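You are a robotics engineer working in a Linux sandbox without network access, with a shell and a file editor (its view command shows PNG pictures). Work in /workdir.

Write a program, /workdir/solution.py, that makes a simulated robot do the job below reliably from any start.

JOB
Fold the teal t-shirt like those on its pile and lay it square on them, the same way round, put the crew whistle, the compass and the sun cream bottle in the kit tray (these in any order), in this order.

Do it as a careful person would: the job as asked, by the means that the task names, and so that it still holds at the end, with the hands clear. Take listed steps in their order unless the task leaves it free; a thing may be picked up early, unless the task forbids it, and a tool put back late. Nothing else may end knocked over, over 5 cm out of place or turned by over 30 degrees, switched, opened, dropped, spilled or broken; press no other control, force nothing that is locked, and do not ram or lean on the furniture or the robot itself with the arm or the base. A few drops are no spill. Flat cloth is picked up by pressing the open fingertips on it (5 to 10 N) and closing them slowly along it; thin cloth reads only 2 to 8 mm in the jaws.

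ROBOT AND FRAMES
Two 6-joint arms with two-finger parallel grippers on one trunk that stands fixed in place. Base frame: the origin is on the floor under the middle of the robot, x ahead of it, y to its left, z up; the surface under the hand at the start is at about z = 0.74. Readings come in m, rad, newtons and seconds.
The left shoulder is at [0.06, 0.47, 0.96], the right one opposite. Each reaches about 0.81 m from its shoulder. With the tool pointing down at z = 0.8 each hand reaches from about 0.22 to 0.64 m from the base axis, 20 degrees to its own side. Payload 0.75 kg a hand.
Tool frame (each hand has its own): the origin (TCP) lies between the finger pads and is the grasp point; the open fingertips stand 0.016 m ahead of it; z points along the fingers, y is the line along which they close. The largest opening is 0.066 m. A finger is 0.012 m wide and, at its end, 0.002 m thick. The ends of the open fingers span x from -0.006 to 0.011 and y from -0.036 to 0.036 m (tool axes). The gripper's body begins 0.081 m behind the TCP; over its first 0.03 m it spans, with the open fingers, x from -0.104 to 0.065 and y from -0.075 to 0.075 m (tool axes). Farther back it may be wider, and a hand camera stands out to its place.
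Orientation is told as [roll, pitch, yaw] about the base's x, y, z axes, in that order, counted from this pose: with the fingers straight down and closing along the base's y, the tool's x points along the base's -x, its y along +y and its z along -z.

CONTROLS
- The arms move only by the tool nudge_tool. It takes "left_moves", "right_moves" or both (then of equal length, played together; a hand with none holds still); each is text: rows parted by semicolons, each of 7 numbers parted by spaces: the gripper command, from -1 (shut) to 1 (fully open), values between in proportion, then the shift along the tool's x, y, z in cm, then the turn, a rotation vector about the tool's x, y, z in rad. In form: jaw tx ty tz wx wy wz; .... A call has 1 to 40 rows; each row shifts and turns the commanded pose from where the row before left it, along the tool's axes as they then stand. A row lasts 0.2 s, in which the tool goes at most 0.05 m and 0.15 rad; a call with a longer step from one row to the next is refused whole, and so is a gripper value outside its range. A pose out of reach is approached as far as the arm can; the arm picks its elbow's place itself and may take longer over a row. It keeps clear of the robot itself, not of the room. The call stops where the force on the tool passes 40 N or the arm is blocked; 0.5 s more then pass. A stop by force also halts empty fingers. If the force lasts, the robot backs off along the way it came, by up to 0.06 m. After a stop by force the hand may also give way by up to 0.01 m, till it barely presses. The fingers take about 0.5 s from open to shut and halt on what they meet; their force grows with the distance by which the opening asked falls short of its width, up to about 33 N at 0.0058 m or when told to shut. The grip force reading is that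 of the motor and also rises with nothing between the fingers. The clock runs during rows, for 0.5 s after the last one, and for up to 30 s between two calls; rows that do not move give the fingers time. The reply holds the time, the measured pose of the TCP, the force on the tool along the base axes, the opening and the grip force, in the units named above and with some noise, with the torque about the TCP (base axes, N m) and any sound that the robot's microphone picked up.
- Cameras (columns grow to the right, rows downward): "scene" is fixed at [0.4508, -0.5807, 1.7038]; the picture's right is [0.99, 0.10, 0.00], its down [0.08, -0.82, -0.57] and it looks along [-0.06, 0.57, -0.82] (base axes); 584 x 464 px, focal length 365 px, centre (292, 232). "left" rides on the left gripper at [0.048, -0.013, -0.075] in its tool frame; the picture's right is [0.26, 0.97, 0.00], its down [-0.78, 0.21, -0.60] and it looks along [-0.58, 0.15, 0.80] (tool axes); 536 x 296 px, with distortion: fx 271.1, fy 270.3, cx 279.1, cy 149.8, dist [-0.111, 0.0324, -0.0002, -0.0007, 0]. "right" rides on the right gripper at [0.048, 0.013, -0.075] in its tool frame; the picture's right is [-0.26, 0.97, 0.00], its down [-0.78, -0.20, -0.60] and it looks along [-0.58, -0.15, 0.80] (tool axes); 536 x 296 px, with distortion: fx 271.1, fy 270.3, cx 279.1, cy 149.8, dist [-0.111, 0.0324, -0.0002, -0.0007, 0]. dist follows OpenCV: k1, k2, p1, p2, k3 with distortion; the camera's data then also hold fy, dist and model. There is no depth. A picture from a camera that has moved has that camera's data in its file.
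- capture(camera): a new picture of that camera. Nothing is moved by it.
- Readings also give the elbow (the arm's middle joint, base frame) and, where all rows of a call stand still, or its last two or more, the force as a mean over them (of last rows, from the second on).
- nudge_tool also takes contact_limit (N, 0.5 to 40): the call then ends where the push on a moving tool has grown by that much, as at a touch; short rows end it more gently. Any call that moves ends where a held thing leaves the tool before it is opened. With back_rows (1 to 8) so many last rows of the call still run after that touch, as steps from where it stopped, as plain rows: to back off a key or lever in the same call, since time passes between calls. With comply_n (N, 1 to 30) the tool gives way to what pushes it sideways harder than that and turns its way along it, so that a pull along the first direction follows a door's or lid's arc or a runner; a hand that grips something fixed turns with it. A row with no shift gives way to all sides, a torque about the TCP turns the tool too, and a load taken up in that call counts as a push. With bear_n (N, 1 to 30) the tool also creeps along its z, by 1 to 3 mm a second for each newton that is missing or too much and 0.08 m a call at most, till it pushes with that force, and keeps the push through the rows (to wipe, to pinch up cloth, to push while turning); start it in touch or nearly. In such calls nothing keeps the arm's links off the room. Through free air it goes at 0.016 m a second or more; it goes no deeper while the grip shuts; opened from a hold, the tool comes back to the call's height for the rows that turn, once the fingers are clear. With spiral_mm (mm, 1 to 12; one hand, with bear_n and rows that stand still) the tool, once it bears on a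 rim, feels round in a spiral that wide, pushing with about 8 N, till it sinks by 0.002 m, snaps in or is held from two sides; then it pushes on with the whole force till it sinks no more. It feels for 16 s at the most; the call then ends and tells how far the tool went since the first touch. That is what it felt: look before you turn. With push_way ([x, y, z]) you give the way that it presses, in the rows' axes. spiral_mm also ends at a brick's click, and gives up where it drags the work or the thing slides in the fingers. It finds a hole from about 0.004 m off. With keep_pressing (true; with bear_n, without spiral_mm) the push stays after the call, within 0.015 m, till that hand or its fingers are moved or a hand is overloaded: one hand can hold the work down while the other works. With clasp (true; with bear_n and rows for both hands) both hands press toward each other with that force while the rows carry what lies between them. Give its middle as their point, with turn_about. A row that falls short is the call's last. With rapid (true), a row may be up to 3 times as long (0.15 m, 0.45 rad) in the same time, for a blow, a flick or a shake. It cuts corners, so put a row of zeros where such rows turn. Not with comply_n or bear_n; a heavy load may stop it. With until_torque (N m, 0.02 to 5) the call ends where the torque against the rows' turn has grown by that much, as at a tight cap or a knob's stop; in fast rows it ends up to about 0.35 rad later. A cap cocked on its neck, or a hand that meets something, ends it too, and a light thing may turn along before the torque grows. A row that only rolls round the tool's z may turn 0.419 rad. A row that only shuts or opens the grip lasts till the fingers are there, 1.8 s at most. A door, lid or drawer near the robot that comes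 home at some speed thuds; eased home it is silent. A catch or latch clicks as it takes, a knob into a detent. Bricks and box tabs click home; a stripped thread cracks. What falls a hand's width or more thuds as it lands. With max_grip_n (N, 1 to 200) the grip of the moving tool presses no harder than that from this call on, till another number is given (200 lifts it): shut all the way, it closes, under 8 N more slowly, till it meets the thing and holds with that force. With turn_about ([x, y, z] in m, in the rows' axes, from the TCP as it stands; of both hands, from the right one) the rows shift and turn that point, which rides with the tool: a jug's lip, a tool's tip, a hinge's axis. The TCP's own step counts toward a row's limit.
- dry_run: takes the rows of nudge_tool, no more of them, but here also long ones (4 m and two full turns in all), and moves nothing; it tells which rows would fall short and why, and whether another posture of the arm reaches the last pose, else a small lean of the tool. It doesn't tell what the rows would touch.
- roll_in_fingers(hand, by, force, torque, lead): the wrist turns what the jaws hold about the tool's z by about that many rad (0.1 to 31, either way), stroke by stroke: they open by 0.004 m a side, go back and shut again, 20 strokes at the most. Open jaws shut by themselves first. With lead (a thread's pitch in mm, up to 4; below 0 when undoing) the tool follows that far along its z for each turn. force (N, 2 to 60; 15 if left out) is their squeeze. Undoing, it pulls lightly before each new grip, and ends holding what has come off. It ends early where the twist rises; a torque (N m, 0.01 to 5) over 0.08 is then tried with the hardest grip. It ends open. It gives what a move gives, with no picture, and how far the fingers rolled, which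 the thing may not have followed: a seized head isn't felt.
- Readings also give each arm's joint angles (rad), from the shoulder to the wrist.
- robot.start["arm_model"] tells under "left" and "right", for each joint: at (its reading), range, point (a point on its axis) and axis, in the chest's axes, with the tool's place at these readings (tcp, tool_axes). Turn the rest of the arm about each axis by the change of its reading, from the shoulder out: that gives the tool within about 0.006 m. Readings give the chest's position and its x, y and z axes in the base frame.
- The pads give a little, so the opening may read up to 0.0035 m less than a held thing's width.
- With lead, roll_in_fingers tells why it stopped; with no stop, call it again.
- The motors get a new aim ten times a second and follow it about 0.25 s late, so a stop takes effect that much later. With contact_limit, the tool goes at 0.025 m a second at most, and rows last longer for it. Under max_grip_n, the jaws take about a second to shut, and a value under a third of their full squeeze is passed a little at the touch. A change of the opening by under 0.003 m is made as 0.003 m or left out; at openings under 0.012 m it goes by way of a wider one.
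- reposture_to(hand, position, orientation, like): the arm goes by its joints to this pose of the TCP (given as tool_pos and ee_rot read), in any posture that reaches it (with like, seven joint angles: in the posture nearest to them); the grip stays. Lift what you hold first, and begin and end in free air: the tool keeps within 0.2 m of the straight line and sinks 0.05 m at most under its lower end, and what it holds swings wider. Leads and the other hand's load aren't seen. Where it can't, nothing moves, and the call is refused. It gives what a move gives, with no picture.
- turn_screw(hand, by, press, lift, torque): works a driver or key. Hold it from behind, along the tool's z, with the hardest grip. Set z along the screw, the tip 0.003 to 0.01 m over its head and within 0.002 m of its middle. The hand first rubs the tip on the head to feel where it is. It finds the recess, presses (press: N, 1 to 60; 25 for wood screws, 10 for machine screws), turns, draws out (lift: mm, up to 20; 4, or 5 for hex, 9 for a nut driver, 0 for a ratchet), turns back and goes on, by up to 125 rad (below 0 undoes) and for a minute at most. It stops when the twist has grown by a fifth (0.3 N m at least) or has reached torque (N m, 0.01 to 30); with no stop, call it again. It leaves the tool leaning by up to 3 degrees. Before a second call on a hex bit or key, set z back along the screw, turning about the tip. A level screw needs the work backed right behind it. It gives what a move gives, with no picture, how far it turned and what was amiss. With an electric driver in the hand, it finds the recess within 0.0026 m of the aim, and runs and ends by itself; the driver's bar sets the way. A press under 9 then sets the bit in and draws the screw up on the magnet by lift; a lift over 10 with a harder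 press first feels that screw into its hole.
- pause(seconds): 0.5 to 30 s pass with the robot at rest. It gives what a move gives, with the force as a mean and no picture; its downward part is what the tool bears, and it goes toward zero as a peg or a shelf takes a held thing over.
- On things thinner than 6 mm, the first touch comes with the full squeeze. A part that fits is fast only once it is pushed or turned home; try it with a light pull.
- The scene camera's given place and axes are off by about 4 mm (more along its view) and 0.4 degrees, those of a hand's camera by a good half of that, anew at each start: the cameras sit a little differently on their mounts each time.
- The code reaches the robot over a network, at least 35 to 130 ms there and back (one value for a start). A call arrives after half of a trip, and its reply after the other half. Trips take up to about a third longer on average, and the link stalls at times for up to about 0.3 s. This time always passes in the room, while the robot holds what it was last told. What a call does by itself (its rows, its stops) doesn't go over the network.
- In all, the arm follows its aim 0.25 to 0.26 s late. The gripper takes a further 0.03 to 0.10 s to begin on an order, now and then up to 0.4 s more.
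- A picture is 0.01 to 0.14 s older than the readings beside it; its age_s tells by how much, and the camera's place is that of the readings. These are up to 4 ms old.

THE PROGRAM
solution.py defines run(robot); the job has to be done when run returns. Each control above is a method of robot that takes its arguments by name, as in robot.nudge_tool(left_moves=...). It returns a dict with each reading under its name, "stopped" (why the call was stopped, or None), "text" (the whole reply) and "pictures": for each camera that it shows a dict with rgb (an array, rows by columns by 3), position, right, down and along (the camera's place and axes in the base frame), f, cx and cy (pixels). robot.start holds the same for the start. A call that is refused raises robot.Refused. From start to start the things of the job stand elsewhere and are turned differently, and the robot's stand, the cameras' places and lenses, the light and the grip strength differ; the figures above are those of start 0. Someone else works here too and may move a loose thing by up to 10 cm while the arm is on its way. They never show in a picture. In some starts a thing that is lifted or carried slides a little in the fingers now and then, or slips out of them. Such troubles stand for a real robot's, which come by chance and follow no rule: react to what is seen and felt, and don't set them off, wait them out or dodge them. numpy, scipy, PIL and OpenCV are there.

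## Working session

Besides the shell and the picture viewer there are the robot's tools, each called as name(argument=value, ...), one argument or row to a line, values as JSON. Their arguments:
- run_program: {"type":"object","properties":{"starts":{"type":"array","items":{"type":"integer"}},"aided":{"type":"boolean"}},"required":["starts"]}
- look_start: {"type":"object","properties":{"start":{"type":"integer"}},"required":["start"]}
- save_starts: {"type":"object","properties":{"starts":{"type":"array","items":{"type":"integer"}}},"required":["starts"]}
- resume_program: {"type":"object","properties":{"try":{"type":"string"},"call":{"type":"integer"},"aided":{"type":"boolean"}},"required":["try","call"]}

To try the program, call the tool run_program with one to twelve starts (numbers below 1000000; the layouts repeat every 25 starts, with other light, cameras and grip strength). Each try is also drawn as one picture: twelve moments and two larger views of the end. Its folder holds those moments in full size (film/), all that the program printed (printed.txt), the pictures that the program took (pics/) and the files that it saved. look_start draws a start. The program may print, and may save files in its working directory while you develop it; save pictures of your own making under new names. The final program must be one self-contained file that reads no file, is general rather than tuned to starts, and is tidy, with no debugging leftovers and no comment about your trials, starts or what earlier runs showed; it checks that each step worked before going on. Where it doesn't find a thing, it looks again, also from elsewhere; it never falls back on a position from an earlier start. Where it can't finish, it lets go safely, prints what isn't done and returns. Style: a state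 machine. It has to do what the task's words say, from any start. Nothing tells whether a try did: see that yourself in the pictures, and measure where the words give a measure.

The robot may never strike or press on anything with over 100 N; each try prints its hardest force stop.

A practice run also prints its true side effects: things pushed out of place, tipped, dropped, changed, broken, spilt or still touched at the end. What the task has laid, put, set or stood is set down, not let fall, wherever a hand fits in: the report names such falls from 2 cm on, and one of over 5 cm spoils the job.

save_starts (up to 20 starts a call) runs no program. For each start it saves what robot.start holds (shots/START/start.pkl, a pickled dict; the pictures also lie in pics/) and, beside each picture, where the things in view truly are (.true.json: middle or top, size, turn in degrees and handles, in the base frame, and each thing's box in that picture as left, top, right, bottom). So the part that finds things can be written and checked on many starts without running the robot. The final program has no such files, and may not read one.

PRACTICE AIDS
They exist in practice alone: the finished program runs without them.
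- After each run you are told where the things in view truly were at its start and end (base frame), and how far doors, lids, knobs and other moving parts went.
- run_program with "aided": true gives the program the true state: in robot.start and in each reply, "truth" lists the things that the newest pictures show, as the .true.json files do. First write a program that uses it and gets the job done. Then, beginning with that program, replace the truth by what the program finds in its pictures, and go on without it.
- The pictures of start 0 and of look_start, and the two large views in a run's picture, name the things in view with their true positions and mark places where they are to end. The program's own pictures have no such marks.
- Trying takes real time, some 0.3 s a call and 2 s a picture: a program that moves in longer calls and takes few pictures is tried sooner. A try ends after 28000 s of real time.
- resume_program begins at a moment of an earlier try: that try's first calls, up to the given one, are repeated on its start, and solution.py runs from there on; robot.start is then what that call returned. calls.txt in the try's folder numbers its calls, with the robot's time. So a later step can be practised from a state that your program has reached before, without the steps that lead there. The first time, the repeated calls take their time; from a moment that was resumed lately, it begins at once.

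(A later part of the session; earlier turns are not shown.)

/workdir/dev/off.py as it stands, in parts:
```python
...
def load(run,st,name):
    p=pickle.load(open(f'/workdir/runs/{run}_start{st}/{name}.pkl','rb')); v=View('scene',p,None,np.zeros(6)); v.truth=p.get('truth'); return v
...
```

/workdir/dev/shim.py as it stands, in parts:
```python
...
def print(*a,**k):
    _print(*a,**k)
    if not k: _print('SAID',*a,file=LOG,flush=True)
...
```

```bash
cd /workdir && cat src/b_shirt.py src/c_cloth.py
```

```text
# ---------------------------------------------------------------- seeing the shirt

CLOTH = TABLE + 0.003                  # the height of the flat shirt's outline
HALF_OUTLINE = np.array([(0.0, 0.0), (0.0, 0.1665), (0.263, 0.1663), (0.2476, 0.2034), (0.3424, 0.2626),
                         (0.4005, 0.1632), (0.4458, 0.0513), (0.435, 0.0)])     # from the hem's middle to the neck's
OUTLINE = np.vstack([HALF_OUTLINE[1:], HALF_OUTLINE[-2:0:-1] * (1, -1)])


def cloth_and_table(view):
    """Masks of the teal cloth, of the bare table and of what is dark, as the robot is."""
    red, green, blue = cv2.GaussianBlur(view.rgb, (0, 0), 0.6).astype(np.float32).transpose(2, 0, 1)
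    light = (red + green + blue) / 3 + 1
    teal = ((green + blue) / 2 - red) / light
    cloth = (teal > 0.3) & (light > 28) & (blue > 0.72 * green)
    table = (teal < 0.08) & (red > 75) & (red > blue)
    dark = (teal < 0.3) & (light < 48)
    return cloth.astype(np.uint8), table.astype(np.uint8), dark.astype(np.uint8)


def cloth_edge(view):
    """Pixels where the cloth borders on the table, and the outward direction at each."""
    cloth, table, dark = cloth_and_table(view)
    clear = (cv2.dilate(table, square(7)) > 0) & (cv2.dilate(cv2.erode(dark, square(3)), square(9)) == 0)
    clear[:4] = clear[-4:] = clear[:, :4] = clear[:, -4:] = False
    rims = [rim[:, 0] for rim in cv2.findContours(cloth, cv2.RETR_LIST, cv2.CHAIN_APPROX_NONE)[0] if len(rim) > 40]
    pixels = np.vstack(rims + [np.zeros((1, 2), int)])
    pixels = pixels[clear[pixels[:, 1], pixels[:, 0]]]
    if len(pixels) == 0:
        return np.zeros((0, 2)), np.zeros((0, 2))
    red = view.rgb[..., 0].astype(np.float32)
    outward = unit(np.stack(np.gradient(cv2.GaussianBlur(red, (0, 0), 1.5))[::-1], -1)[pixels[:, 1], pixels[:, 0]])
    along = np.arange(-3, 4.1, 0.5)
    probes = (pixels[:, None] + outward[:, None] * along[:, None]).astype(np.float32)
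    rise = np.clip(np.diff(cv2.remap(red, probes[..., 0], probes[..., 1], cv2.INTER_LINEAR)), 0, None) ** 2
    return pixels + outward * (rise @ (along[1:] - 0.25) / (rise.sum(1) + 1e-6))[:, None], outward


def cloth_outline(view, z=CLOTH):
    """The cloth's edge laid on a level: pixels, places and outward normals."""
    pixels, outward = cloth_edge(view)
    if len(pixels) == 0:
        return pixels, pixels, pixels
    places = view.on_level(pixels, z)
    tangents = unit(view.on_level(pixels + outward[:, ::-1] * (1, -1), z) - places)
    normals = tangents[:, ::-1] * (1, -1)
    normals *= np.sign(((view.on_level(pixels + outward, z) - places) * normals).sum(1))[:, None]
    return pixels, places, normals


def match_outline(points, normals, outline):
    """For each point, the nearest side of the outline that faces its way: distance, a point on it, its normal."""
    sides = np.roll(outline, -1, 0) - outline
    facing = unit(sides)[:, ::-1] * (-1, 1)
    offsets = points[:, None] - outline
    part = np.clip((offsets * sides).sum(-1) / (sides * sides).sum(-1), 0, 1)
    distance = np.linalg.norm(offsets - part[..., None] * sides, axis=-1) + (normals @ facing.T < 0.7)
    nearest = distance.argmin(1)
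    return distance.min(1), outline[nearest], facing[nearest]


def find_shape(view, outline, z, most_turn, low, high):
    """The frame in which an outline covers the cloth best, looked for between two corners on the table, or None."""
    cloth, table, _ = cloth_and_table(view)
    cell, margin = 0.005, 0.03 - outline.min(0)
    pattern = np.zeros(np.ceil((outline.max(0) + margin + 0.03) / cell).astype(int), np.uint8)
    cv2.fillPoly(pattern, [np.round((outline + margin)[:, ::-1] / cell).astype(np.int32)], 1)
    pattern = 2.0 * pattern.astype(np.float32) - cv2.dilate(pattern, square(9))
    best, found = 0.35 * np.abs(pattern).sum(), None
    for angle in np.arange(-most_turn, most_turn + 0.01, 0.07):
        places = grid(Frame((0.45, 0.0), angle), (-0.75, 0.75), (-0.9, 0.9), cell)
        seen = view.sample(cloth.astype(np.float32) - table, places, z) * ((places > low) & (places < high)).all(-1)
        _, score, _, (column, row) = cv2.minMaxLoc(cv2.matchTemplate(seen, pattern, cv2.TM_CCORR))
        if score > best:
            best, found = score, Frame(places[row, column], angle).moved(*margin)
    return found


def calibrate(views, shirt):
    """Fits the shirt's frame, the cameras' mounts and the joints' offsets to the shirt's outline in all views.

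    Gives the frame, the errors by camera, and the share of each camera's edge that fits.
    """
    spread = np.r_[[0.1] * 3, [0.007] * 3, [0.004] * 3,
                   np.tile(np.r_[[0.005] * 3, [0.0025] * 3, 0.02, 0.012, 0.01, 0.06, 0.02, 0.04], 2)]
    spans = {'scene': np.arange(3, 9), 'left': np.arange(9, 21), 'right': np.arange(21, 33)}
    shots = []
    for view in views:
        pixels, places, normals = cloth_outline(view)
        normals = normals @ np.array([shirt.u, shirt.v]).T
        keep = match_outline(shirt.local(places), normals, OUTLINE)[0] < 0.04
        keep &= np.linalg.norm(shirt.local(places) - (0.44, 0.0), axis=1) > 0.06
        if view.arm:
            keep &= np.linalg.norm(places - view.position[:2], axis=1) < 0.35
        if keep.sum() > 20:
            shots.append((view, view.rays(pixels[keep][::3]), normals[keep][::3]))

    def laid(view, rays, values):
        position, axes = view.placed(values[3:])
        return shirt.moved(*values[:3]).local(meet_level(position, rays @ axes.T, CLOTH))

    values, fits = np.zeros(33), {}
    for tolerance in [0.02] * 3 + [0.01] * 2 + [0.004] * 3 + [0.002] * 3:
        normal, pull = np.diag((0.003 / spread) ** 2), (0.003 / spread) ** 2 * values
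        fits = {camera: [] for camera in spans}
        for view, rays, normals in shots:
            own = np.r_[0, 1, 2, spans[view.camera]]
            points = laid(view, rays, values[own])
            distance, anchor, facing = match_outline(points, normals, OUTLINE)
            weight = (1.0 if view.arm else 0.5) / (1 + (distance / tolerance) ** 2)
            slope = np.stack([((laid(view, rays, values[own] + 1e-5 * nudge) - points) * facing).sum(1) / 1e-5
                              for nudge in np.eye(len(own))], 1)
            normal[np.ix_(own, own)] += slope.T @ (slope * weight[:, None])
            pull[own] += slope.T @ (weight * ((points - anchor) * facing).sum(1))
            fits[view.camera] += list(distance < 0.004)
        values -= np.linalg.solve(normal, pull)
    return (shirt.moved(*values[:3]), {camera: values[span] for camera, span in spans.items()},
            {camera: np.mean(fit or [0.0]) for camera, fit in fits.items()})


def rectangle(u0, u1, half_width):
    return np.array([(u0, half_width), (u1, half_width), (u1, -half_width), (u0, -half_width)])


def fit_outline(views, frame, outline, centre, radius, z=CLOTH, reach=0.03, turn_spread=0.05):
    """Moves the frame so that the outline lies on the cloth's edge within a radius of a point of the frame.

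    Gives the new frame and the length of edge that fits along u and along v.
    """
    seen = [cloth_outline(view, z)[1:] for view in views]
    places, normals = (np.vstack(part) for part in zip(*seen))
    near = np.linalg.norm(frame.local(places) - centre, axis=1) < radius
    places, normals = places[near], normals[near]
    if len(places) < 10:
        return frame, np.zeros(2)
    pivot, outline = frame.moved(*centre), outline - centre
    prior, values = (0.01 / np.array([0.02, 0.02, turn_spread])) ** 2, np.zeros(3)
    for tolerance in reach * np.array([1, 1, 0.5, 0.25, 0.15, 0.1, 0.1]):
        fitted = pivot.moved(*values)
        points = fitted.local(places)
        distance, anchor, facing = match_outline(points, normals @ np.array([fitted.u, fitted.v]).T, outline)
        weight = 1 / (1 + (distance / tolerance) ** 2) ** 2
        slope = np.c_[facing, points[:, 0] * facing[:, 1] - points[:, 1] * facing[:, 0]]
        values += np.linalg.solve(slope.T @ (slope * weight[:, None]) + np.diag(prior),
                                  slope.T @ (weight * ((points - anchor) * facing).sum(1)) - prior * values)
    good = distance < 0.005
    cells = [np.unique(np.round(points[good & (np.abs(facing[:, 1 - i]) > 0.4)] / 0.004), axis=0) for i in (0, 1)]
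    return pivot.moved(*values).moved(*-np.asarray(centre)), 0.004 * np.array([len(c) for c in cells])


def side_of(view, frame, direction, low, high, z):
    """How far out along a direction of the frame the cloth's edge lies, between two corners of a window."""
    _, places, normals = cloth_outline(view, z)
    points, facing = frame.local(places), normals @ np.array([frame.u, frame.v]).T @ direction
    inside = (facing > 0.8) & (points > low).all(1) & (points < high).all(1)
    return np.median(points[inside] @ direction) if inside.sum() > 8 else np.nan


def corner_of(view, guess, outward, z=CLOTH + 0.002):
    """The point of the cloth's edge near the guess that lies farthest outward, or the guess if too little is seen."""
    places = cloth_outline(view, z)[1]
    places = places[np.linalg.norm(places - guess, axis=1) < 0.05]
    if len(places) < 15:
        return guess
    reach = places @ outward
    return places[reach > np.sort(reach)[-3] - 0.003].mean(0)


def cloth_area(view, frame, u_range, v_range):
    """How much cloth is seen on the table in a window of the frame."""
    return view.sample(cloth_and_table(view)[0], grid(frame, u_range, v_range, 0.004), CLOTH).sum() * 0.004 ** 2


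# ---------------------------------------------------------------- folding the shirt

HEM_FOLD, SLEEVE_FOLD = 0.094, 0.097   # the side folds' distance from the shirt's middle
HEM_AT = 0.187                         # how far out the hem is to lie: clear of the robot, with the shoulders in reach
HEM_GRIP, SLEEVE_GRIP = np.array([0.032, 0.1415]), np.array([0.305, 0.2145])
SHOULDERS = np.array([(0.3, 0.088), (0.431, 0.088), (0.4458, 0.0513), (0.435, 0.0), (0.4458, -0.0513), (0.431, -0.088), (0.3, -0.088)])
CREST = 0.575                          # how far out the shoulders are lifted
DRAPE = 0.28                           # how far the hem then lies behind them
LAY_DOWN = [(0.20, 0.205, 0.0), (0.12, 0.135, 0.0), (0.06, 0.068, 0.09), (0.022, 0.035, 0.95)]    # from the hem, height, twist


class Pinch:
    """A pinch at the cloth's edge: one finger on the cloth at a spot, the other outward of it on the table."""

    def __init__(self, spot, outward, yaw, gap, lean=(0.0, 0.0), force=12.0, thickness=0.0):
        self.spot, self.outward, self.yaw, self.gap = spot, outward, yaw, gap
        self.lean, self.force, self.thickness = np.array(lean, float), force, thickness

    def pose(self, arm, height, gap=None):
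        """The hand's pose with the lower fingertip at this height over the table."""
        gap = self.gap if gap is None else gap
        pose = Pose(self.spot, TABLE, self.yaw, self.lean, gap)
        axes = arm.place(pose)[1]
        across = axes[:, 1] * np.sign(axes[:2, 1] @ self.outward)
        return pose.but(by=across[:2] * gap / 2, up=height + abs(across[2]) * (gap / 2 + 0.002) + 0.006 * abs(axes[2, 0]))


def holds_cloth(arm):
    return 0.0012 < arm.gap < 0.02


def draw(rig, paths, step):
    """Moves hands that hold the cloth."""
    rig.move(paths, step=step)
    if not all(holds_cloth(rig.arms[hand]) for hand in paths):
        raise Failed('the cloth slipped from the fingers')


def hover(rig, pinches, height=0.05):
    paths = {}
    for hand, pinch in pinches.items():
        arm = rig.arms[hand]
        over = pinch.pose(arm, pinch.thickness + height)
        paths[hand] = [over]
        if np.linalg.norm(over.xy - arm.goal.xy) > 0.04:
            paths[hand] = [arm.goal.but(z=max(0.86, arm.goal.z)), over.but(z=max(0.86, over.z)), over]
    rig.move(paths)


def press_and_close(rig, pinches):
    """Presses the open fingertips down and closes them along the table. Gives the hands that got no cloth."""
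    arms = rig.arms
    rig.move({hand: [pinch.pose(arms[hand], pinch.thickness + 0.016)] for hand, pinch in pinches.items()})
    depth = {hand: (pinch.force - 3) * arms[hand].give(pinch.spot) - 0.002 for hand, pinch in pinches.items()}
    rig.move({hand: [pinch.pose(arms[hand], 0.006), pinch.pose(arms[hand], -depth[hand])]
              for hand, pinch in pinches.items()}, step=0.01, loaded=True, may_stop=True)
    for _ in range(3):
        light = {hand: pinch for hand, pinch in pinches.items() if arms[hand].force[2] < 0.75 * pinch.force}
        if not light:
            break
        for hand, pinch in light.items():
            depth[hand] += max(0.0015, (pinch.force - max(3, arms[hand].force[2])) * arms[hand].give(pinch.spot))
        rig.move({hand: [pinch.pose(arms[hand], -depth[hand])] for hand, pinch in light.items()}, loaded=True, may_stop=True)
    rig.move({hand: [pinch.pose(arms[hand], -depth[hand] - 0.03 * (pinch.gap - gap), gap) for gap in np.linspace(pinch.gap, 0, 5)[1:]]
              for hand, pinch in pinches.items()}, loaded=True, may_stop=True)
    return [hand for hand in pinches if not holds_cloth(arms[hand])]


def pinch_up(rig, hands, plan, look_first=False):
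    """Pinches the cloth with these hands. plan(hand, view) gives a pinch, by a hand's picture if there is one."""
    pinches = {hand: plan(hand, None) for hand in hands}
    for attempt, tip_over in enumerate((0.0, 0.04, -0.03, 0.07)):
        hover(rig, pinches)
        if look_first or attempt:
            pinches = {hand: plan(hand, rig.look(hand)) for hand in pinches}
        for hand, pinch in pinches.items():
            pinch.lean -= pinch.outward * tip_over
            sideways = pinch.outward[::-1] * (1, -1)
            for _ in range(6 * (pinch.spot[0] < 0.3)):
                if rig.clears_body(hand, pinch.pose(rig.arms[hand], -0.008).but(by=(-0.005, 0.0))):
                    break
                pinch.lean -= 0.06 * sideways * np.sign(sideways[0])
        pinches = {hand: pinches[hand] for hand in press_and_close(rig, pinches)}
        if not pinches:
            return
        rig.move({hand: [pinch.pose(rig.arms[hand], 0.003), pinch.pose(rig.arms[hand], 0.02)] for hand, pinch in pinches.items()})
    raise Failed('the cloth could not be pinched')


def let_go(rig, onward, sweep):
    """Opens the hands a little, strokes the pinched cloth flat in the direction given for each, and lifts them."""
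    rig.grip(onward, 0.025)
    swept = {hand: rig.arms[hand].goal.but(by=direction * sweep, up=-0.004) for hand, direction in onward.items()}
    rig.move({hand: [pose, pose.but(by=onward[hand] * 0.005, up=0.09)] for hand, pose in swept.items()}, step=0.025)


def fold_over(rig, hand, target, height):
    """Carries the pinched cloth over an arc to a target, lays it down and lets go."""
    arm = rig.arms[hand]
    begin, path = arm.goal.but(xy=arm.tip[:2]), []
    for angle in np.linspace(0, math.pi, 7)[1:]:
        part = (1 - math.cos(angle)) / 4 + angle / (2 * math.pi)
        path.append(begin.but(by=(target - begin.xy) * part,
                              z=TABLE + height * math.sin(angle) + 0.021 * part + (0.008 if angle < 2 else 0)))
    draw(rig, {hand: path}, 0.025)
    rig.grip([hand], 0.05)
    rig.move({hand: [arm.goal.but(by=unit(target - begin.xy) * 0.01, z=0.87)]}, step=0.025)


def calibration_views(rig, shirt):
    """Pictures of the flat shirt's edge from both hands in several postures."""
    views = []
    for u, v, z, yaw in ((0.07, 0.15, 0.86, 1.57), (0.17, 0.12, 0.88, 1.57), (0.19, 0.17, 0.86, 0.0), (0.31, 0.21, 0.89, -1.57)):
        paths = {}
        for hand in HANDS:
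            spot = np.maximum(shirt.at(u, SIDE[hand] * v), (0.30, -1.0))
            paths[hand] = [Pose(spot, z, shirt.angle + SIDE[hand] * yaw, gap=OPEN)]
            if not views:
                paths[hand].insert(0, paths[hand][0].but(z=0.93))
        rig.move(paths)
        views += [rig.look(hand) for hand in HANDS]
    return views


def fold_hem_corners(rig, shirt):
    """Draws the shirt in by its hem, so that its shoulders come within reach, and folds the hem's corners in."""
    grip_u, grip_v = HEM_GRIP

    def plan(hand, view):
        side, frame = SIDE[hand], shirt
        if view:
            frame = fit_outline([view], shirt, OUTLINE, (grip_u + 0.02, side * 0.1665), 0.08)[0]
        return Pinch(frame.at(grip_u, side * grip_v), side * shirt.v, shirt.angle, 0.037, -side * shirt.v * 0.02 - shirt.u * 0.28)

    pinch_up(rig, HANDS, plan)
    pull = shirt.origin[0] - HEM_AT
    if pull > 0.005:
        held = {hand: rig.arms[hand].goal.but(xy=rig.arms[hand].tip[:2], z=TABLE + 0.008) for hand in HANDS}
        draw(rig, {hand: [pose, pose.but(by=-shirt.u * pull + SIDE[hand] * shirt.v * 0.003)] for hand, pose in held.items()}, 0.015)
        shirt = shirt.moved(u=-pull)
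    for hand in ('right', 'left'):
        side = SIDE[hand]
        fold_over(rig, hand, shirt.at(grip_u, side * (2 * HEM_FOLD - grip_v - 0.006)), 0.75 * (grip_v - HEM_FOLD))
        rig.move({hand: [Pose(shirt.at(0.24, side * 0.2), 0.87, shirt.angle, gap=0.04)]})
    return shirt


def fold_sleeves(rig, shirt, hands):
    """Folds the sleeves over the back; they have swung a little about the neck, toward the hem."""
    grip_u, grip_v = SLEEVE_GRIP

    def plan(hand, view):
        side = SIDE[hand]
        frame = shirt.moved(0.44, side * 0.05, side * 0.21).moved(-0.44, -side * 0.05)
        if view:
            frame = fit_outline([view], frame, OUTLINE, (0.305, side * 0.23), 0.09, turn_spread=0.15)[0]
        return Pinch(frame.at(grip_u, side * grip_v), side * shirt.v, shirt.angle, 0.036, -side * shirt.v * 0.02, 9.0)

    pinch_up(rig, hands, plan, look_first=True)
    for hand in sorted(hands, key=SIDE.get):
        side = SIDE[hand]
        fold_over(rig, hand, shirt.at(grip_u - 0.005, side * (2 * SLEEVE_FOLD - grip_v - 0.004)), 0.75 * (grip_v - SLEEVE_FOLD))
        rig.move({hand: [Pose(shirt.at(0.16, side * 0.24), 0.9, shirt.angle + side * 0.6, gap=0.04)]})


def fold_in_half(rig, shirt, views):
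    """Brings the shoulders over to the hem, which turns the shirt's front up. Gives the packet's frame.

    The hands twist only at the end, which lays the collar flat; in the air it would open the side folds.
    """
    top = fit_outline(views.values(), shirt, SHOULDERS, (0.435, 0.0), 0.08, CLOTH + 0.002, turn_spread=0.01)[0]

    def plan(hand, view):
        side = SIDE[hand]
        outward, inward = heading(top.angle + side * math.pi / 4), heading(top.angle - side * math.pi / 4)
        spot = corner_of(view or views[hand], top.at(0.43, side * 0.088), heading(top.angle + side * 0.95)) - 0.037 * outward
        tilt = np.clip(5.6 * (rig.arms[hand].radius(spot + outward * 0.025) - 0.59), 0.45, 0.66)
        return Pinch(spot, outward, top.angle - side * math.pi / 4, 0.051, inward * tilt - outward * 0.02, 14.0, 0.012)

    pinch_up(rig, HANDS, plan)
    strip = Frame(shirt.origin, math.atan2(*(top.at(0.42, 0) - shirt.origin)[::-1]))
    grips = {hand: strip.local(rig.arms[hand].tip) for hand in HANDS}
    length, crest = np.mean([grip[0] for grip in grips.values()]), CREST - strip.origin[0]
    hem = crest - DRAPE
    places = [(length, 0.03, 0.0), (length - 0.01, 0.11, 0.0), (crest, 0.21, 0.0)] + [(hem + u, *rest) for u, *rest in LAY_DOWN]
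    paths = {hand: [] for hand in HANDS}
    for hand in HANDS:
        side, begin = SIDE[hand], rig.arms[hand].goal
        for (u, height, twist), part in zip(places, (0.0, 0.2, 0.5, 0.75, 1.0, 1.0, 1.0)):
            paths[hand].append(Pose(strip.at(u, grips[hand][1] + side * 0.006 * min(1, 0.5 + part)), TABLE + height,
                                    begin.yaw - side * twist, begin.lean * (1 - part) - side * strip.v * 0.42 * part))
    draw(rig, paths, 0.03)
    let_go(rig, {hand: -strip.u for hand in HANDS}, 0.03)
    rig.move({hand: [Pose((0.34, strip.origin[1] + SIDE[hand] * 0.3), 0.95, gap=0.04)] for hand in HANDS})
    return strip.moved(u=hem + 0.19, angle=math.pi)
```

```bash
cd /workdir && cat src/d_transfer.py; cat build.sh; echo ----; cat dev/shim.py; echo ----; cat dev/full.py; echo ----; cat dev/tail.py; echo ---; cat dev/off.py; echo ---; cat dev/sum.sh; echo ---; cat dev/show.py
```

```text
# ---------------------------------------------------------------- stacking the shirt

PILE_TOP = TABLE + 0.042
PILE_LENGTH, PILE_WIDTH = 0.229, 0.189
GRIP_TO_PIVOT = 0.175                  # a packet drawn by its fold turns about a point this far behind the grip
PIVOT_AT = (0.44, 0.025)               # where it has room to turn
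OVERSWING = 0.22                       # how much farther it turns than the hand
DRAG_STRETCH = 0.022                   # how much the pinched side gives when the packet is drawn by it


class Packet:
    """A folded shirt. Its frame has its origin in the middle of the fold, and u points to the collar."""

    def __init__(self, frame, length=PILE_LENGTH, width=PILE_WIDTH):
        self.frame, self.length, self.width = frame, length, width
        self.middle = frame.moved(u=length / 2)

    def distance(self, xy):
        return np.linalg.norm(np.maximum(0, np.abs(self.middle.local(xy)) - (self.length / 2, self.width / 2)))


def measure_packet(view, guess, z):
    """The folded shirt that lies about at this frame with its edges at this height, or None."""
    frame, fit = fit_outline([view], guess, rectangle(0, 0.4, PILE_WIDTH / 2), (0.07, 0.0), 0.16, z, turn_spread=0.2)
    sides = np.array([side_of(view, frame, (-1, 0), (-0.03, -0.05), (0.03, 0.05), z),
                      side_of(view, frame, (0, 1), (0.02, 0.06), (0.2, 0.13), z),
                      side_of(view, frame, (0, -1), (0.02, -0.13), (0.2, -0.06), z),
                      side_of(view, frame, (1, 0), (0.16, -0.025), (0.28, 0.025), z - 0.008) + 0.011])
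    if fit.sum() < 0.12 or np.isnan(sides).sum() > 2:
        return None
    fold, left, right, collar = np.where(np.isnan(sides), (0, PILE_WIDTH / 2, PILE_WIDTH / 2, PILE_LENGTH), sides)
    return Packet(frame.moved(-fold, (left - right) / 2), fold + collar, left + right)


def find_packet(rig, guess, z=TABLE + 0.012):
    """Looks for the folded shirt from above, from one side and if need be from others."""
    rig.make_room('right')
    for yaw in (-1.57, -0.7, 0.2):
        packet = measure_packet(rig.look_down('right', guess.at(0.11, 0), 1.16, yaw), guess, z)
        if packet:
            return packet
    raise Failed('the folded shirt is not to be seen')


def find_pile(rig, guess, beside):
    """Looks for the pile where it was last seen, and then all over the table to the right of a line."""
    outline, z = rectangle(0, PILE_LENGTH - 0.008, PILE_WIDTH / 2), PILE_TOP - 0.008
    spots = [np.array(spot) for spot in ((0.38, -0.33), (0.38, -0.52), (0.56, -0.35), (0.56, -0.55))]
    if guess:
        spots.insert(0, guess.middle.origin)
    rig.make_room('right')
    for _ in range(7):
        spot = spots.pop(0) if len(spots) > 1 else spots[0]
        view = rig.look_down('right', spot, 1.18)
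        frame = find_shape(view, outline, z, 0.7, (0.15, -0.8), (0.85, beside))
        pile = frame and measure_packet(view, frame, z)
        if pile and np.linalg.norm(pile.middle.origin - spot) < 0.035:
            return Packet(pile.frame)
        if frame:
            spots.insert(0, frame.at(PILE_LENGTH / 2, 0))
    raise Failed('the pile is not to be seen')


def swing_path(arm, fold, angle):
    """Frames of the grip as the packet is drawn out and then round, by the arm's side, till its collar points this way."""
    pivot, path = fold.moved(u=0.01 + GRIP_TO_PIVOT), []
    while len(path) < 80 and (rest := abs(wrap(pivot.angle - angle)) - OVERSWING) > 1e-3:
        ahead = pivot.moved(u=-0.015)
        if pivot.origin[0] < PIVOT_AT[0] and pivot.u[0] < -0.5 and arm.radius(ahead.at(-GRIP_TO_PIVOT, 0)) < 0.705:
            aside = wrap(math.atan2(pivot.origin[1] - PIVOT_AT[1], -0.25) - pivot.angle)
            pivot = ahead.moved(angle=np.clip(aside, -0.05, 0.05) * (arm.side > 0))
        else:
            pivot = pivot.moved(u=-0.001, angle=min(0.1, rest) * arm.side)
        path.append(pivot.moved(u=-GRIP_TO_PIVOT))
    return path


def swing_round(rig, packet, angle):
    """Draws the packet round by its fold till it heads this way. Gives the frame where it should then lie."""
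    hand = rig.nearer_hand(packet.frame.origin - (0.0, 0.015))
    arm, inset = rig.arms[hand], 0.036
    fold = Frame(packet.frame.origin, wrap(packet.frame.angle + arm.side * math.pi / 2) - arm.side * math.pi / 2)
    across = arm.side * math.pi / 2

    def plan(hand, view):
        outward = np.sign(fold.v @ (fold.origin - arm.shoulder[:2])) * np.clip(8 * (arm.radius(fold.origin) - 0.59), 0, 0.7)
        edge = side_of(view, fold, (-1, 0), (-0.03, -0.03), (0.05, 0.03), TABLE + 0.01) if view else 0.0
        return Pinch(fold.at(inset - np.nan_to_num(edge), 0), -fold.u, fold.angle + across, inset + 0.018, fold.u * 0.04 + fold.v * outward, 14.0, 0.02)

    rig.make_room(hand)
    pinch_up(rig, [hand], plan)
    grips = swing_path(arm, fold, angle)
    path = [arm.goal.but(z=TABLE + 0.028)] + [Pose(grip.origin, TABLE + 0.028, grip.angle + across) for grip in grips]
    onward = -grips[-1].u
    draw(rig, {hand: path + [path[-1].but(z=TABLE + 0.018, by=onward * 0.005, lean=onward * 0.1)]}, 0.025)
    let_go(rig, {hand: onward}, 0.01)
    return Frame(grips[-1].at(-0.03, 0), angle)


def draw_onto(rig, packet, pile):
    """Draws the packet by its right side up over the pile's edge and across it."""
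    arm, inset, frame = rig.arms['right'], 0.044, packet.middle

    def plan(hand, view):
        edge = side_of(view, frame, (0, -1), (-0.04, -0.13), (0.04, -0.03), TABLE + 0.01) if view else np.nan
        edge = packet.width / 2 if np.isnan(edge) else edge
        return Pinch(frame.at(0.115 - packet.length / 2, inset - edge), -frame.v, frame.angle, inset + 0.018, frame.v * 0.04, 14.0, 0.02)

    pinch_up(rig, ['right'], plan)
    grip_u, grip_v = frame.local(arm.tip)
    places = [(PILE_WIDTH / 2 + 0.04, 0.06), (PILE_WIDTH / 2 - 0.04, 0.06), (grip_v - DRAG_STRETCH + 0.05, 0.035), (grip_v - DRAG_STRETCH, 0.02)]
    path = [Pose(pile.middle.at(grip_u, v), PILE_TOP + height, pile.frame.angle) for v, height in places]
    draw(rig, {'right': [arm.goal.but(z=TABLE + 0.03)] + path}, 0.02)
    let_go(rig, {'right': -pile.frame.v}, 0.025)
cd /workdir
if [ "$1" = final ]; then cat src/[a-g]_*.py > solution.py; else cat src/[a-g]_*.py dev/shim.py dev/$1.py dev/tail.py > solution.py; fi
----

# ================= dev shim
import os, re, time, pickle, traceback, sys as _sys
from PIL import Image
np.set_printoptions(precision=3, suppress=True, linewidth=200)
LOG=open('log.txt','w'); T0=time.time()
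def log(*a): print(*a,file=LOG,flush=True)
_print=print
def print(*a,**k):
    _print(*a,**k)
    if not k: _print('SAID',*a,file=LOG,flush=True)
START=int(re.findall(r'start(\d+)',os.getcwd())[-1]) if 'start' in os.getcwd() else 0
_move,_look,_take,_init,_correct,_clears=Rig.move,Rig.look,Rig.take,Rig.__init__,Rig.correct,Rig.clears_body
class G: n=0; truth=None; rig=None; state=''
def init(s,robot):
    if 'arm_model' not in robot.start: robot.start['arm_model']=pickle.load(open('/workdir/shots/0/start.pkl','rb'))['arm_model']
    _init(s,robot); G.truth=robot.start.get('truth'); G.rig=s
def take(s,reply):
    G.n+=1
    for l in reply['text'].split('\n'):
        if any(w in l for w in ('short','sound','heard','reach','body','thud')): log('      !',l[:230])
    if reply.get('stopped'): log('      ! STOP',reply['stopped'][:150])
    return _take(s,reply)
def move(s,paths,*a,**k):
    f=_sys._getframe(1)
    try: return _move(s,paths,*a,**k)
    finally:
        for h in paths:
            A=s.arms[h]
            log(f"{f.f_code.co_name[:10]:10s} c{G.n} t={s.reply['time']:.0f}/{time.time()-T0:.0f} {h[0]} {np.round(A.tip,3)} e={np.round((A.tip-paths[h][-1].point)*1000)} yaw={A.goal.yaw:.1f} tilt={math.degrees(math.acos(min(1,-A.axes[2,2]))):.0f} F={np.round(A.force)} gap={A.gap}")
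def clears(s,hand,pose):
    ok=_clears(s,hand,pose); G.n+=1
    if not ok: log('   body',pose.point,round(pose.yaw,2),pose.lean)
    return ok
def thing(name):
    c=[t for t in G.truth or [] if t['name']==name and 'centre' in t]
    return max(c,key=lambda t:t['centre'][2]) if c else None
def look(s,camera,name=None):
    out=s.robot.capture(camera=camera); G.n+=1; v=View(camera,out['pictures'][camera],s.arms.get(camera),s.errors[camera]); name=name or f'{G.state}_{camera[0]}'
    k=0
    while os.path.exists(f'{name}{k}.pkl'): k+=1
    name=f'{name}{k}'; p=dict(out['pictures'][camera]); p.update(position=v.position,right=v.axes[:,0],down=v.axes[:,1],along=v.axes[:,2],truth=out.get('truth'))
    pickle.dump(p,open(name+'.pkl','wb')); v.name=name; log('   pic',name,'c%d'%G.n)
    if out.get('truth'): G.truth=out['truth']
    return v
def correct(s,errors):
    pickle.dump(errors,open('errors.pkl','wb')); _correct(s,errors)
Rig.move,Rig.look,Rig.take,Rig.__init__,Rig.correct,Rig.clears_body=move,look,take,init,correct,clears
def spy(name,show):
    f=globals()[name]
    def g(*a,**k):
        r=f(*a,**k); t=show(r,*a)
        if t is not None: log('  ',name,t)
        return r
    globals()[name]=g
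fr=lambda f:'(%.3f,%.3f,%.2f)'%(*f.origin,f.angle)
spy('press_and_close',lambda r,rig,p:'PINCH %s %s'%(G.state,{h[0]:rig.arms[h].gap for h in p}))
spy('measure_packet',lambda r,v,g,z:'%s %s L=%.3f W=%.3f rel %s %.2f'%(v.name,fr(r.frame),r.length,r.width,g.local(r.frame.origin),wrap(r.frame.angle-g.angle)) if r else 'NONE')
spy('find_thing',lambda r,v,t:'%s %s %s shape%d fit=%.2f view=%.2f'%(v.name,t.name[:7],fr(r.frame),t.shapes.index(r.shape),r.fit,r.in_view) if r else None)
spy('calibrate',lambda r,*a:'%s %s'%(fr(r[0]),{k:round(float(v),2) for k,v in r[2].items()}))
spy('pick_up',lambda r,rig,h,t,*a:'PICK %s tilt %.2f gap %s'%(t.name,r,rig.arms[h].gap))
def wrap_state(n):
    f=getattr(Job,n)
    def g(self):
        G.state=n; log('STATE',n,'c%d'%G.n)
        pickle.dump({k:(vars(v) if isinstance(v,Frame) else (vars(v.frame),v.length,v.width)) for k,v in vars(self).items() if isinstance(v,(Frame,Packet))},open(n+'_state.pk','wb'))
        r=f(self)
        if n=='check_stack': log('STACK',np.round(self.pile.middle.local(self.packet.frame.world(rectangle(0,self.packet.length,self.packet.width/2)))*1000).astype(int).tolist())
        return r
    g.__name__=n; setattr(Job,n,g)
for n in 'find_shirt fold_hem fold_sleeves check_sleeves fold_in_half check_packet swing stack check_stack find_thing pick_up pass_on put_in_tray check_tray'.split():
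    if hasattr(Job,n): wrap_state(n)
----
VARIANTS={}
globals().update(VARIANTS.get(START,{}))
----

_run=run
def run(robot):
    try: _run(robot)
    except Exception:
        import traceback; log('CRASH',traceback.format_exc())
---
import pickle,json,time,sys,glob,os
from PIL import Image
for f in sorted(glob.glob('/workdir/src/[a-b]*.py')): exec(open(f).read())
np.set_printoptions(precision=3,suppress=True,linewidth=200)
def load(run,st,name):
    p=pickle.load(open(f'/workdir/runs/{run}_start{st}/{name}.pkl','rb')); v=View('scene',p,None,np.zeros(6)); v.truth=p.get('truth'); return v
def ortho(v,z,x0,x1,y0,y1,res):
    return v.sample(v.rgb,grid(Frame((x1,y1),math.pi),(0,x1-x0),(0,y1-y0),res),z)
def draw(im,P,x1,y1,res,col,closed=True):
    q=np.round((np.array([y1,x1])-np.asarray(P)[:,::-1])/res*8).astype(np.int32)
    if closed: cv2.polylines(im,[q],True,col,1,cv2.LINE_AA,3)
    else:
        for a in q//8: cv2.circle(im,(int(a[0]),int(a[1])),0,col,-1)
def save(ims,cols,f='/workdir/dev/t.png'):
    H=max(i.shape[0] for i in ims); W=max(i.shape[1] for i in ims); ims=[np.pad(i,((0,H-i.shape[0]),(0,W-i.shape[1]),(0,0))) for i in ims]
    ims+=[ims[0]*0]*(-len(ims)%cols); Image.fromarray(np.vstack([np.hstack(ims[i:i+cols]) for i in range(0,len(ims),cols)])).save(f)
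---
r=$1; shift; for s in $(echo $1 | tr ',' ' '); do echo -n "== $s: "; grep  "${2:-!\|FAILED\|CRASH\|RESULT}" /workdir/runs/${r}_start$s/log.txt | sed 's/hand out of reach, approached as far as the arm can//; s/(1 is at the shoulder)//; s/  */ /g' | cut -c1-${3:-110} | head -${4:-9} | tr '\n' '|'; echo; done
---
"""show.py run starts cols name:x:y:half:z ...  (z<0: crop of the raw picture round the point at |z|)"""
exec(open('/workdir/dev/off.py').read())
run,sts,cols=sys.argv[1],sys.argv[2].split(','),int(sys.argv[3]); N=int(os.environ.get('N',300)); ims=[]
for st in sts:
  r=run
  if '/' in st: r,st=st.split('/')
  for spec in sys.argv[4:]:
    n,*a=spec.split(':')
    try: v=load(r,st,n)
    except Exception: ims.append(np.zeros((N,N,3),np.uint8)); continue
    if not a: im=cv2.resize(v.rgb,(N,N*v.rgb.shape[0]//v.rgb.shape[1]),interpolation=cv2.INTER_AREA)
    else:
        if a[0]=='p':
            T=max([t for t in json.load(open(f'/workdir/shots/{int(st)%25}/pics/000_right.true.json'))['things']+json.load(open(f'/workdir/shots/{int(st)%25}/pics/000_scene.true.json'))['things'] if t['name']=='folded teal t-shirt' and 'centre' in t] or [dict(centre=[0.305,-0.382,0] if int(st)%25==18 else [0.416,-0.439,0],yaw=-89 if int(st)%25==18 else -93)],key=lambda t:t['centre'][2]); a=T['centre'][:2]+a[1:]
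        elif a[0]=='c':
            T=None; c=cloth_and_table(v)[0]; c=cv2.erode(c,square(15)); k,lab,stats,cen=cv2.connectedComponentsWithStats(c); i=1+np.argmin(np.linalg.norm(cen[1:]-(279,120),axis=1)/np.sqrt(stats[1:,4])); a=list(v.on_level([cen[i]],0.755)[0])+a[1:]
        else: T=None
        x,y,h,z=map(float,a)
        if z>0:
            im=ortho(v,z,x-h,x+h,y-h,y+h,2*h/N)[:N,:N].copy()
            if T: draw(im,Frame(T['centre'][:2],math.radians(T['yaw']+90)).world(rectangle(-0.1145,0.1145,0.0945)),x+h,y+h,2*h/N,(255,60,60))
        else:
            P=np.array([x,y,-z]); p=v.project(P); w=h*v.lens[0,0]/np.linalg.norm(P-v.position); s=N/(2*w)
            im=cv2.warpAffine(v.rgb,np.array([[s,0,N/2-s*p[0]],[0,s,N/2-s*p[1]]]),(N,N),flags=cv2.INTER_CUBIC)
    im=np.clip(im*1.25,0,255).astype(np.uint8); cv2.putText(im,f'{st} {n}',(2,12),0,0.45,(0,0,255),1); ims.append(im)
save(ims,cols)
```

```bash
cd /workdir && for s in 100 104; do echo == $s; grep -n "missed" -B14 -A3 runs/030_start$s/log.txt | cut -c1-150; done; ls runs/030_start100 | tr '\n' ' '; ls runs | tail -12
```

```text
== 100
157-STATE find_thing c105
158-look_down  c106 t=186/1064 l [0.373 0.615 0.978] e=[ 2.  0. -2.] yaw=1.6 tilt=24 F=[-5. -2. -2.] gap=0.0636
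159-   pic find_thing_l4 c107
160-   find_thing find_thing_l4 whistle (0.371,0.608,4.28) shape0 fit=0.82 view=1.00
161-look_down  c108 t=189/1068 l [0.369 0.376 1.067] e=[-1.  2.  7.] yaw=1.6 tilt=25 F=[ 0.  0. -2.] gap=0.0636
162-   pic find_thing_l5 c109
163-   find_thing find_thing_l5 kit tra (0.369,0.368,3.05) shape0 fit=0.97 view=1.00
164-   find_thing find_thing_l5 whistle (0.369,0.608,4.28) shape0 fit=0.81 view=1.00
165-STATE pick_up c109
166-pick_up    c110 t=192/1072 l [0.368 0.604 0.799] e=[-3. -3. -5.] yaw=1.1 tilt=1 F=[2. 0. 2.] gap=0.0636
167-   pic pick_up_l1 c111
168-   find_thing pick_up_l1 whistle (0.371,0.605,4.28) shape0 fit=0.87 view=0.89
169-pick_up    c112 t=193/1075 l [0.371 0.604 0.77 ] e=[-0. -1. -1.] yaw=1.1 tilt=0 F=[2. 1. 2.] gap=0.0464
170-pick_up    c113 t=194/1076 l [0.369 0.604 0.742] e=[-2. -1. -1.] yaw=1.1 tilt=0 F=[-3. -1.  2.] gap=0.0464
171:SAID pick_up: the fingers missed the whistle
172-let_go_saf c116 t=198/1081 l [0.371 0.608 0.919] e=[ 0.  2. -1.] yaw=1.1 tilt=0 F=[-1.  0. -3.] gap=0.0359
173-let_go_saf c118 t=200/1083 r [ 0.389 -0.351  1.068] e=[0. 0. 0.] yaw=-1.6 tilt=25 F=[ 1. -0.  0.] gap=0.0659
174-STATE find_thing c118
== 104
153-look_down  c105 t=191/1137 l [0.516 0.584 0.978] e=[-0. -0. -2.] yaw=1.6 tilt=24 F=[-7. -3. -2.] gap=0.0659
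154-   pic find_thing_l2 c106
155-   find_thing find_thing_l2 whistle (0.513,0.575,3.67) shape0 fit=0.85 view=1.00
156-look_down  c107 t=194/1141 l [0.401 0.377 1.064] e=[1. 1. 4.] yaw=1.6 tilt=25 F=[5. 0. 3.] gap=0.0659
157-   pic find_thing_l3 c108
158-   find_thing find_thing_l3 kit tra (0.398,0.369,0.26) shape0 fit=0.96 view=1.00
159-   find_thing find_thing_l3 compass (0.416,0.402,0.00) shape0 fit=0.97 view=1.00
160-   find_thing find_thing_l3 whistle (0.515,0.576,3.58) shape0 fit=0.85 view=1.00
161-STATE pick_up c108
162-pick_up    c109 t=197/1145 l [0.51  0.574 0.8  ] e=[-3. -1. -4.] yaw=0.5 tilt=1 F=[2. 1. 2.] gap=0.0659
163-   pic pick_up_l1 c110
164-   find_thing pick_up_l1 whistle (0.512,0.576,3.58) shape0 fit=0.86 view=0.96
165-pick_up    c111 t=198/1146 l [0.512 0.575 0.771] e=[ 0. -0.  0.] yaw=0.5 tilt=0 F=[2. 1. 2.] gap=0.047
166-pick_up    c112 t=199/1148 l [0.511 0.575 0.742] e=[-1. -0. -1.] yaw=0.5 tilt=0 F=[ 1. -0.  3.] gap=0.047
167:SAID pick_up: the fingers missed the whistle
168-let_go_saf c115 t=203/1153 l [0.51  0.576 0.914] e=[-1.  1. -6.] yaw=0.5 tilt=1 F=[-2.  1. -4.] gap=0.036
169-let_go_saf c117 t=205/1155 r [ 0.298 -0.499  0.977] e=[-0. -0. -1.] yaw=-0.0 tilt=0 F=[ 0. -0.  1.] gap=0.047
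170-STATE find_thing c117
calls.txt check_packet_r0.pkl check_packet_r1.pkl check_packet_r2.pkl check_packet_r3.pkl check_packet_state.pk check_sleeves_l0.pkl check_sleeves_r0.pkl check_sleeves_state.pk check_stack_r0.pkl check_stack_state.pk check_tray_l0.pkl check_tray_state.pk errors.pkl film film.png find_shirt_l0.pkl find_shirt_l1.pkl find_shirt_l2.pkl find_shirt_l3.pkl find_shirt_r0.pkl find_shirt_r1.pkl find_shirt_r2.pkl find_shirt_r3.pkl find_shirt_s0.pkl find_shirt_state.pk find_thing_l0.pkl find_thing_l1.pkl find_thing_l10.pkl find_thing_l11.pkl find_thing_l12.pkl find_thing_l13.pkl find_thing_l14.pkl find_thing_l15.pkl find_thing_l16.pkl find_thing_l17.pkl find_thing_l18.pkl find_thing_l19.pkl find_thing_l2.pkl find_thing_l20.pkl find_thing_l21.pkl find_thing_l22.pkl find_thing_l23.pkl find_thing_l24.pkl find_thing_l25.pkl find_thing_l26.pkl find_thing_l27.pkl find_thing_l28.pkl find_thing_l29.pkl find_thing_l3.pkl find_thing_l30.pkl find_thing_l31.pkl find_thing_l32.pkl find_thing_l33.pkl find_thing_l34.pkl find_thing_l35.pkl find_thing_l36.pkl find_thing_l37.pkl find_thing_l38.pkl find_thing_l39.pkl find_thing_l4.pkl find_thing_l40.pkl find_thing_l41.pkl find_thing_l42.pkl find_thing_l43.pkl find_thing_l44.pkl find_thing_l45.pkl find_thing_l46.pkl find_thing_l47.pkl find_thing_l48.pkl find_thing_l49.pkl find_thing_l5.pkl find_thing_l50.pkl find_thing_l51.pkl find_thing_l52.pkl find_thing_l53.pkl find_thing_l54.pkl find_thing_l55.pkl find_thing_l56.pkl find_thing_l57.pkl find_thing_l58.pkl find_thing_l59.pkl find_thing_l6.pkl find_thing_l60.pkl find_thing_l61.pkl find_thing_l7.pkl find_thing_l8.pkl find_thing_l9.pkl find_thing_r0.pkl find_thing_r1.pkl find_thing_r10.pkl find_thing_r11.pkl find_thing_r12.pkl find_thing_r13.pkl find_thing_r14.pkl find_thing_r15.pkl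 find_thing_r16.pkl find_thing_r17.pkl find_thing_r18.pkl find_thing_r19.pkl find_thing_r2.pkl find_thing_r20.pkl find_thing_r21.pkl find_thing_r22.pkl find_thing_r23.pkl find_thing_r24.pkl find_thing_r25.pkl find_thing_r26.pkl find_thing_r27.pkl find_thing_r28.pkl find_thing_r29.pkl find_thing_r3.pkl find_thing_r30.pkl find_thing_r31.pkl find_thing_r32.pkl find_thing_r33.pkl find_thing_r34.pkl find_thing_r35.pkl find_thing_r36.pkl find_thing_r37.pkl find_thing_r38.pkl find_thing_r39.pkl find_thing_r4.pkl find_thing_r40.pkl find_thing_r41.pkl find_thing_r42.pkl find_thing_r5.pkl find_thing_r6.pkl find_thing_r7.pkl find_thing_r8.pkl find_thing_r9.pkl find_thing_s0.pkl find_thing_s1.pkl find_thing_s2.pkl find_thing_s3.pkl find_thing_s4.pkl find_thing_s5.pkl find_thing_s6.pkl find_thing_s7.pkl find_thing_state.pk fold_hem_state.pk fold_in_half_state.pk fold_sleeves_l0.pkl fold_sleeves_r0.pkl fold_sleeves_state.pk log.txt pass_on_state.pk pick_up_l0.pkl pick_up_l1.pkl pick_up_l2.pkl pick_up_l3.pkl pick_up_r0.pkl pick_up_state.pk pics printed.txt put_in_tray_state.pk solution.py stack_state.pk swing_state.pk 028_start12
029_start12
030_start100
030_start101
030_start102
030_start104
030_start108
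030_start110
030_start118
030_start119
030_start120
030_start123
```

```bash
cd /workdir && python - <<'E'
import pickle,glob
for f in ['pick_up_l0','pick_up_l1','pick_up_l2','pick_up_r0']:
    try: p=pickle.load(open(f'runs/030_start100/{f}.pkl','rb'))
    except Exception as e: continue
    print(f,[(t['name'],t.get('centre'),t.get('yaw'),t.get('size')) for t in p['truth'] if any(w in t['name'] for w in ('whistle','compass','bottle','tray'))])
print(p['truth'][0])
E
```

```text
pick_up_l0 [('crew whistle', [0.371, 0.589, 0.75], -113.0, [0.056, 0.023, 0.02]), ('kit tray', None, -94.0, [0.14, 0.16]), ('compass', [0.272, 0.612, 0.749], 41.0, [0.048, 0.048, 0.019]), ('sun cream bottle', [0.575, -0.424, 0.783], 8.0, [0.042, 0.028, 0.086]), ('kit tray', [0.373, 0.363, 0.757], -94.0, [0.15, 0.17, 0.035])]
pick_up_l1 [('crew whistle', [0.371, 0.589, 0.75], -113.0, [0.056, 0.023, 0.02]), ('kit tray', None, -94.0, [0.14, 0.16]), ('compass', [0.396, 0.391, 0.753], 126.0, [0.048, 0.048, 0.019]), ('sun cream bottle', [0.575, -0.424, 0.783], 8.0, [0.042, 0.028, 0.086]), ('kit tray', [0.373, 0.363, 0.757], -94.0, [0.15, 0.17, 0.035])]
pick_up_l2 [('crew whistle', [0.314, 0.653, 0.75], -105.0, [0.056, 0.023, 0.02]), ('kit tray', None, -94.0, [0.14, 0.16]), ('compass', [0.396, 0.391, 0.753], 126.0, [0.048, 0.048, 0.019]), ('sun cream bottle', [0.575, -0.424, 0.783], 8.0, [0.042, 0.028, 0.086]), ('kit tray', [0.373, 0.363, 0.757], -94.0, [0.15, 0.17, 0.035])]
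pick_up_r0 [('crew whistle', [0.389, 0.327, 0.754], 175.0, [0.056, 0.023, 0.02]), ('kit tray', None, -94.0, [0.14, 0.16]), ('compass', [0.396, 0.391, 0.753], 126.0, [0.048, 0.048, 0.019]), ('sun cream bottle', [0.575, -0.424, 0.783], 8.0, [0.042, 0.028, 0.086]), ('kit tray', [0.373, 0.363, 0.757], -94.0, [0.15, 0.17, 0.035])]
{'name': 'teal t-shirt', 'centre': [0.398, -0.345, 0.794], 'corners': [[0.313, -0.44, 0.793], [0.509, -0.435, 0.801], [0.482, -0.235, 0.785], [0.295, -0.26, 0.804]], 'top_z': 0.82, 'own_corners': [[0.48, -0.303, 0.792], [0.48, -0.366, 0.795], [0.455, -0.353, 0.792], [0.411, -0.348, 0.786]], 'lies_open': 0.28, 'neck': [0.506, -0.344, 0.78]}
```

```bash
cd /workdir && python - <<'E'
import pickle,glob,json,collections
for s,fs in ((104,['pick_up_l1','pick_up_l2']),):
  for f in fs:
    p=pickle.load(open(f'runs/030_start{s}/{f}.pkl','rb'))
    print(f,[(t['name'],t.get('centre'),t.get('yaw')) for t in p['truth'] if any(w in t['name'] for w in ('whistle',))])
c=collections.Counter()
for f in glob.glob('shots/*/pics/000_scene.true.json'):
    for t in json.load(open(f))['things']: c[t['name']]+=1
print(c)
E
cat dev/tf.py | head -40; du -sh runs; df -h /workdir | tail -1
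```

```text
pick_up_l1 [('crew whistle', [0.496, 0.569, 0.75], -150.0)]
pick_up_l2 [('crew whistle', [0.441, 0.617, 0.75], -150.0)]
Counter({'kit tray': 79, 'folded teal t-shirt': 76, 'teal t-shirt': 40, 'crew whistle': 40, 'compass': 40, 'sun cream bottle': 40})
exec(open('/workdir/dev/off.py').read()); exec(open('/workdir/src/e_things.py').read())
N={'whistle':'crew whistle'}; R={}; bad=[]
for s in range(int(sys.argv[1]),int(sys.argv[2])):
    st=pickle.load(open(f'shots/{s}/start.pkl','rb')); A={}
    for cam in ('left','right','scene'):
        for t in json.load(open(f'shots/{s}/pics/000_{cam}.true.json'))['things']:
            if 'centre' in t: A[t['name']]=t
    for cam in ('left','right','scene'):
        v=View('scene',st['pictures'][cam],None,np.zeros(6)); T={t['name']:t for t in json.load(open(f'shots/{s}/pics/000_{cam}.true.json'))['things'] if 'centre' in t}
        for th in KIT+(TRAY,):
            t0=time.time(); f=find_thing(v,th); n=N.get(th.name,th.name); t=A.get(n)
            if f is None:
                if n in T: R.setdefault((n,cam=='scene'),[]).append(None); bad.append((s,cam[0],n[:4],'miss'))
                continue
            d=np.linalg.norm(f.frame.origin-t['centre'][:2]); a=math.degrees(wrap(f.frame.angle-math.radians(t['yaw']+90*(th is TRAY)),math.pi))
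            R.setdefault((n,cam=='scene'),[]).append((d,abs(a),f.fit,f.in_view,time.time()-t0))
            if d>0.06 or (th is BOTTLE and f.shape is th.shapes[1]): bad.append((s,cam[0],n[:4],round(d,2),round(f.fit,2),round(f.in_view,2)))
for k,v in sorted(R.items()):
    g=np.array([x for x in v if x]); print(k,len(g),'/',len(v),'median',np.median(g,0),'d,a max',g.max(0)[:2],'fit min',g[:,2].min().round(2))
print(' '.join(':'.join(map(str,b)) for b in bad))
2.7G	runs
/dev/vda        252G  4.7G   77G   6% /
```

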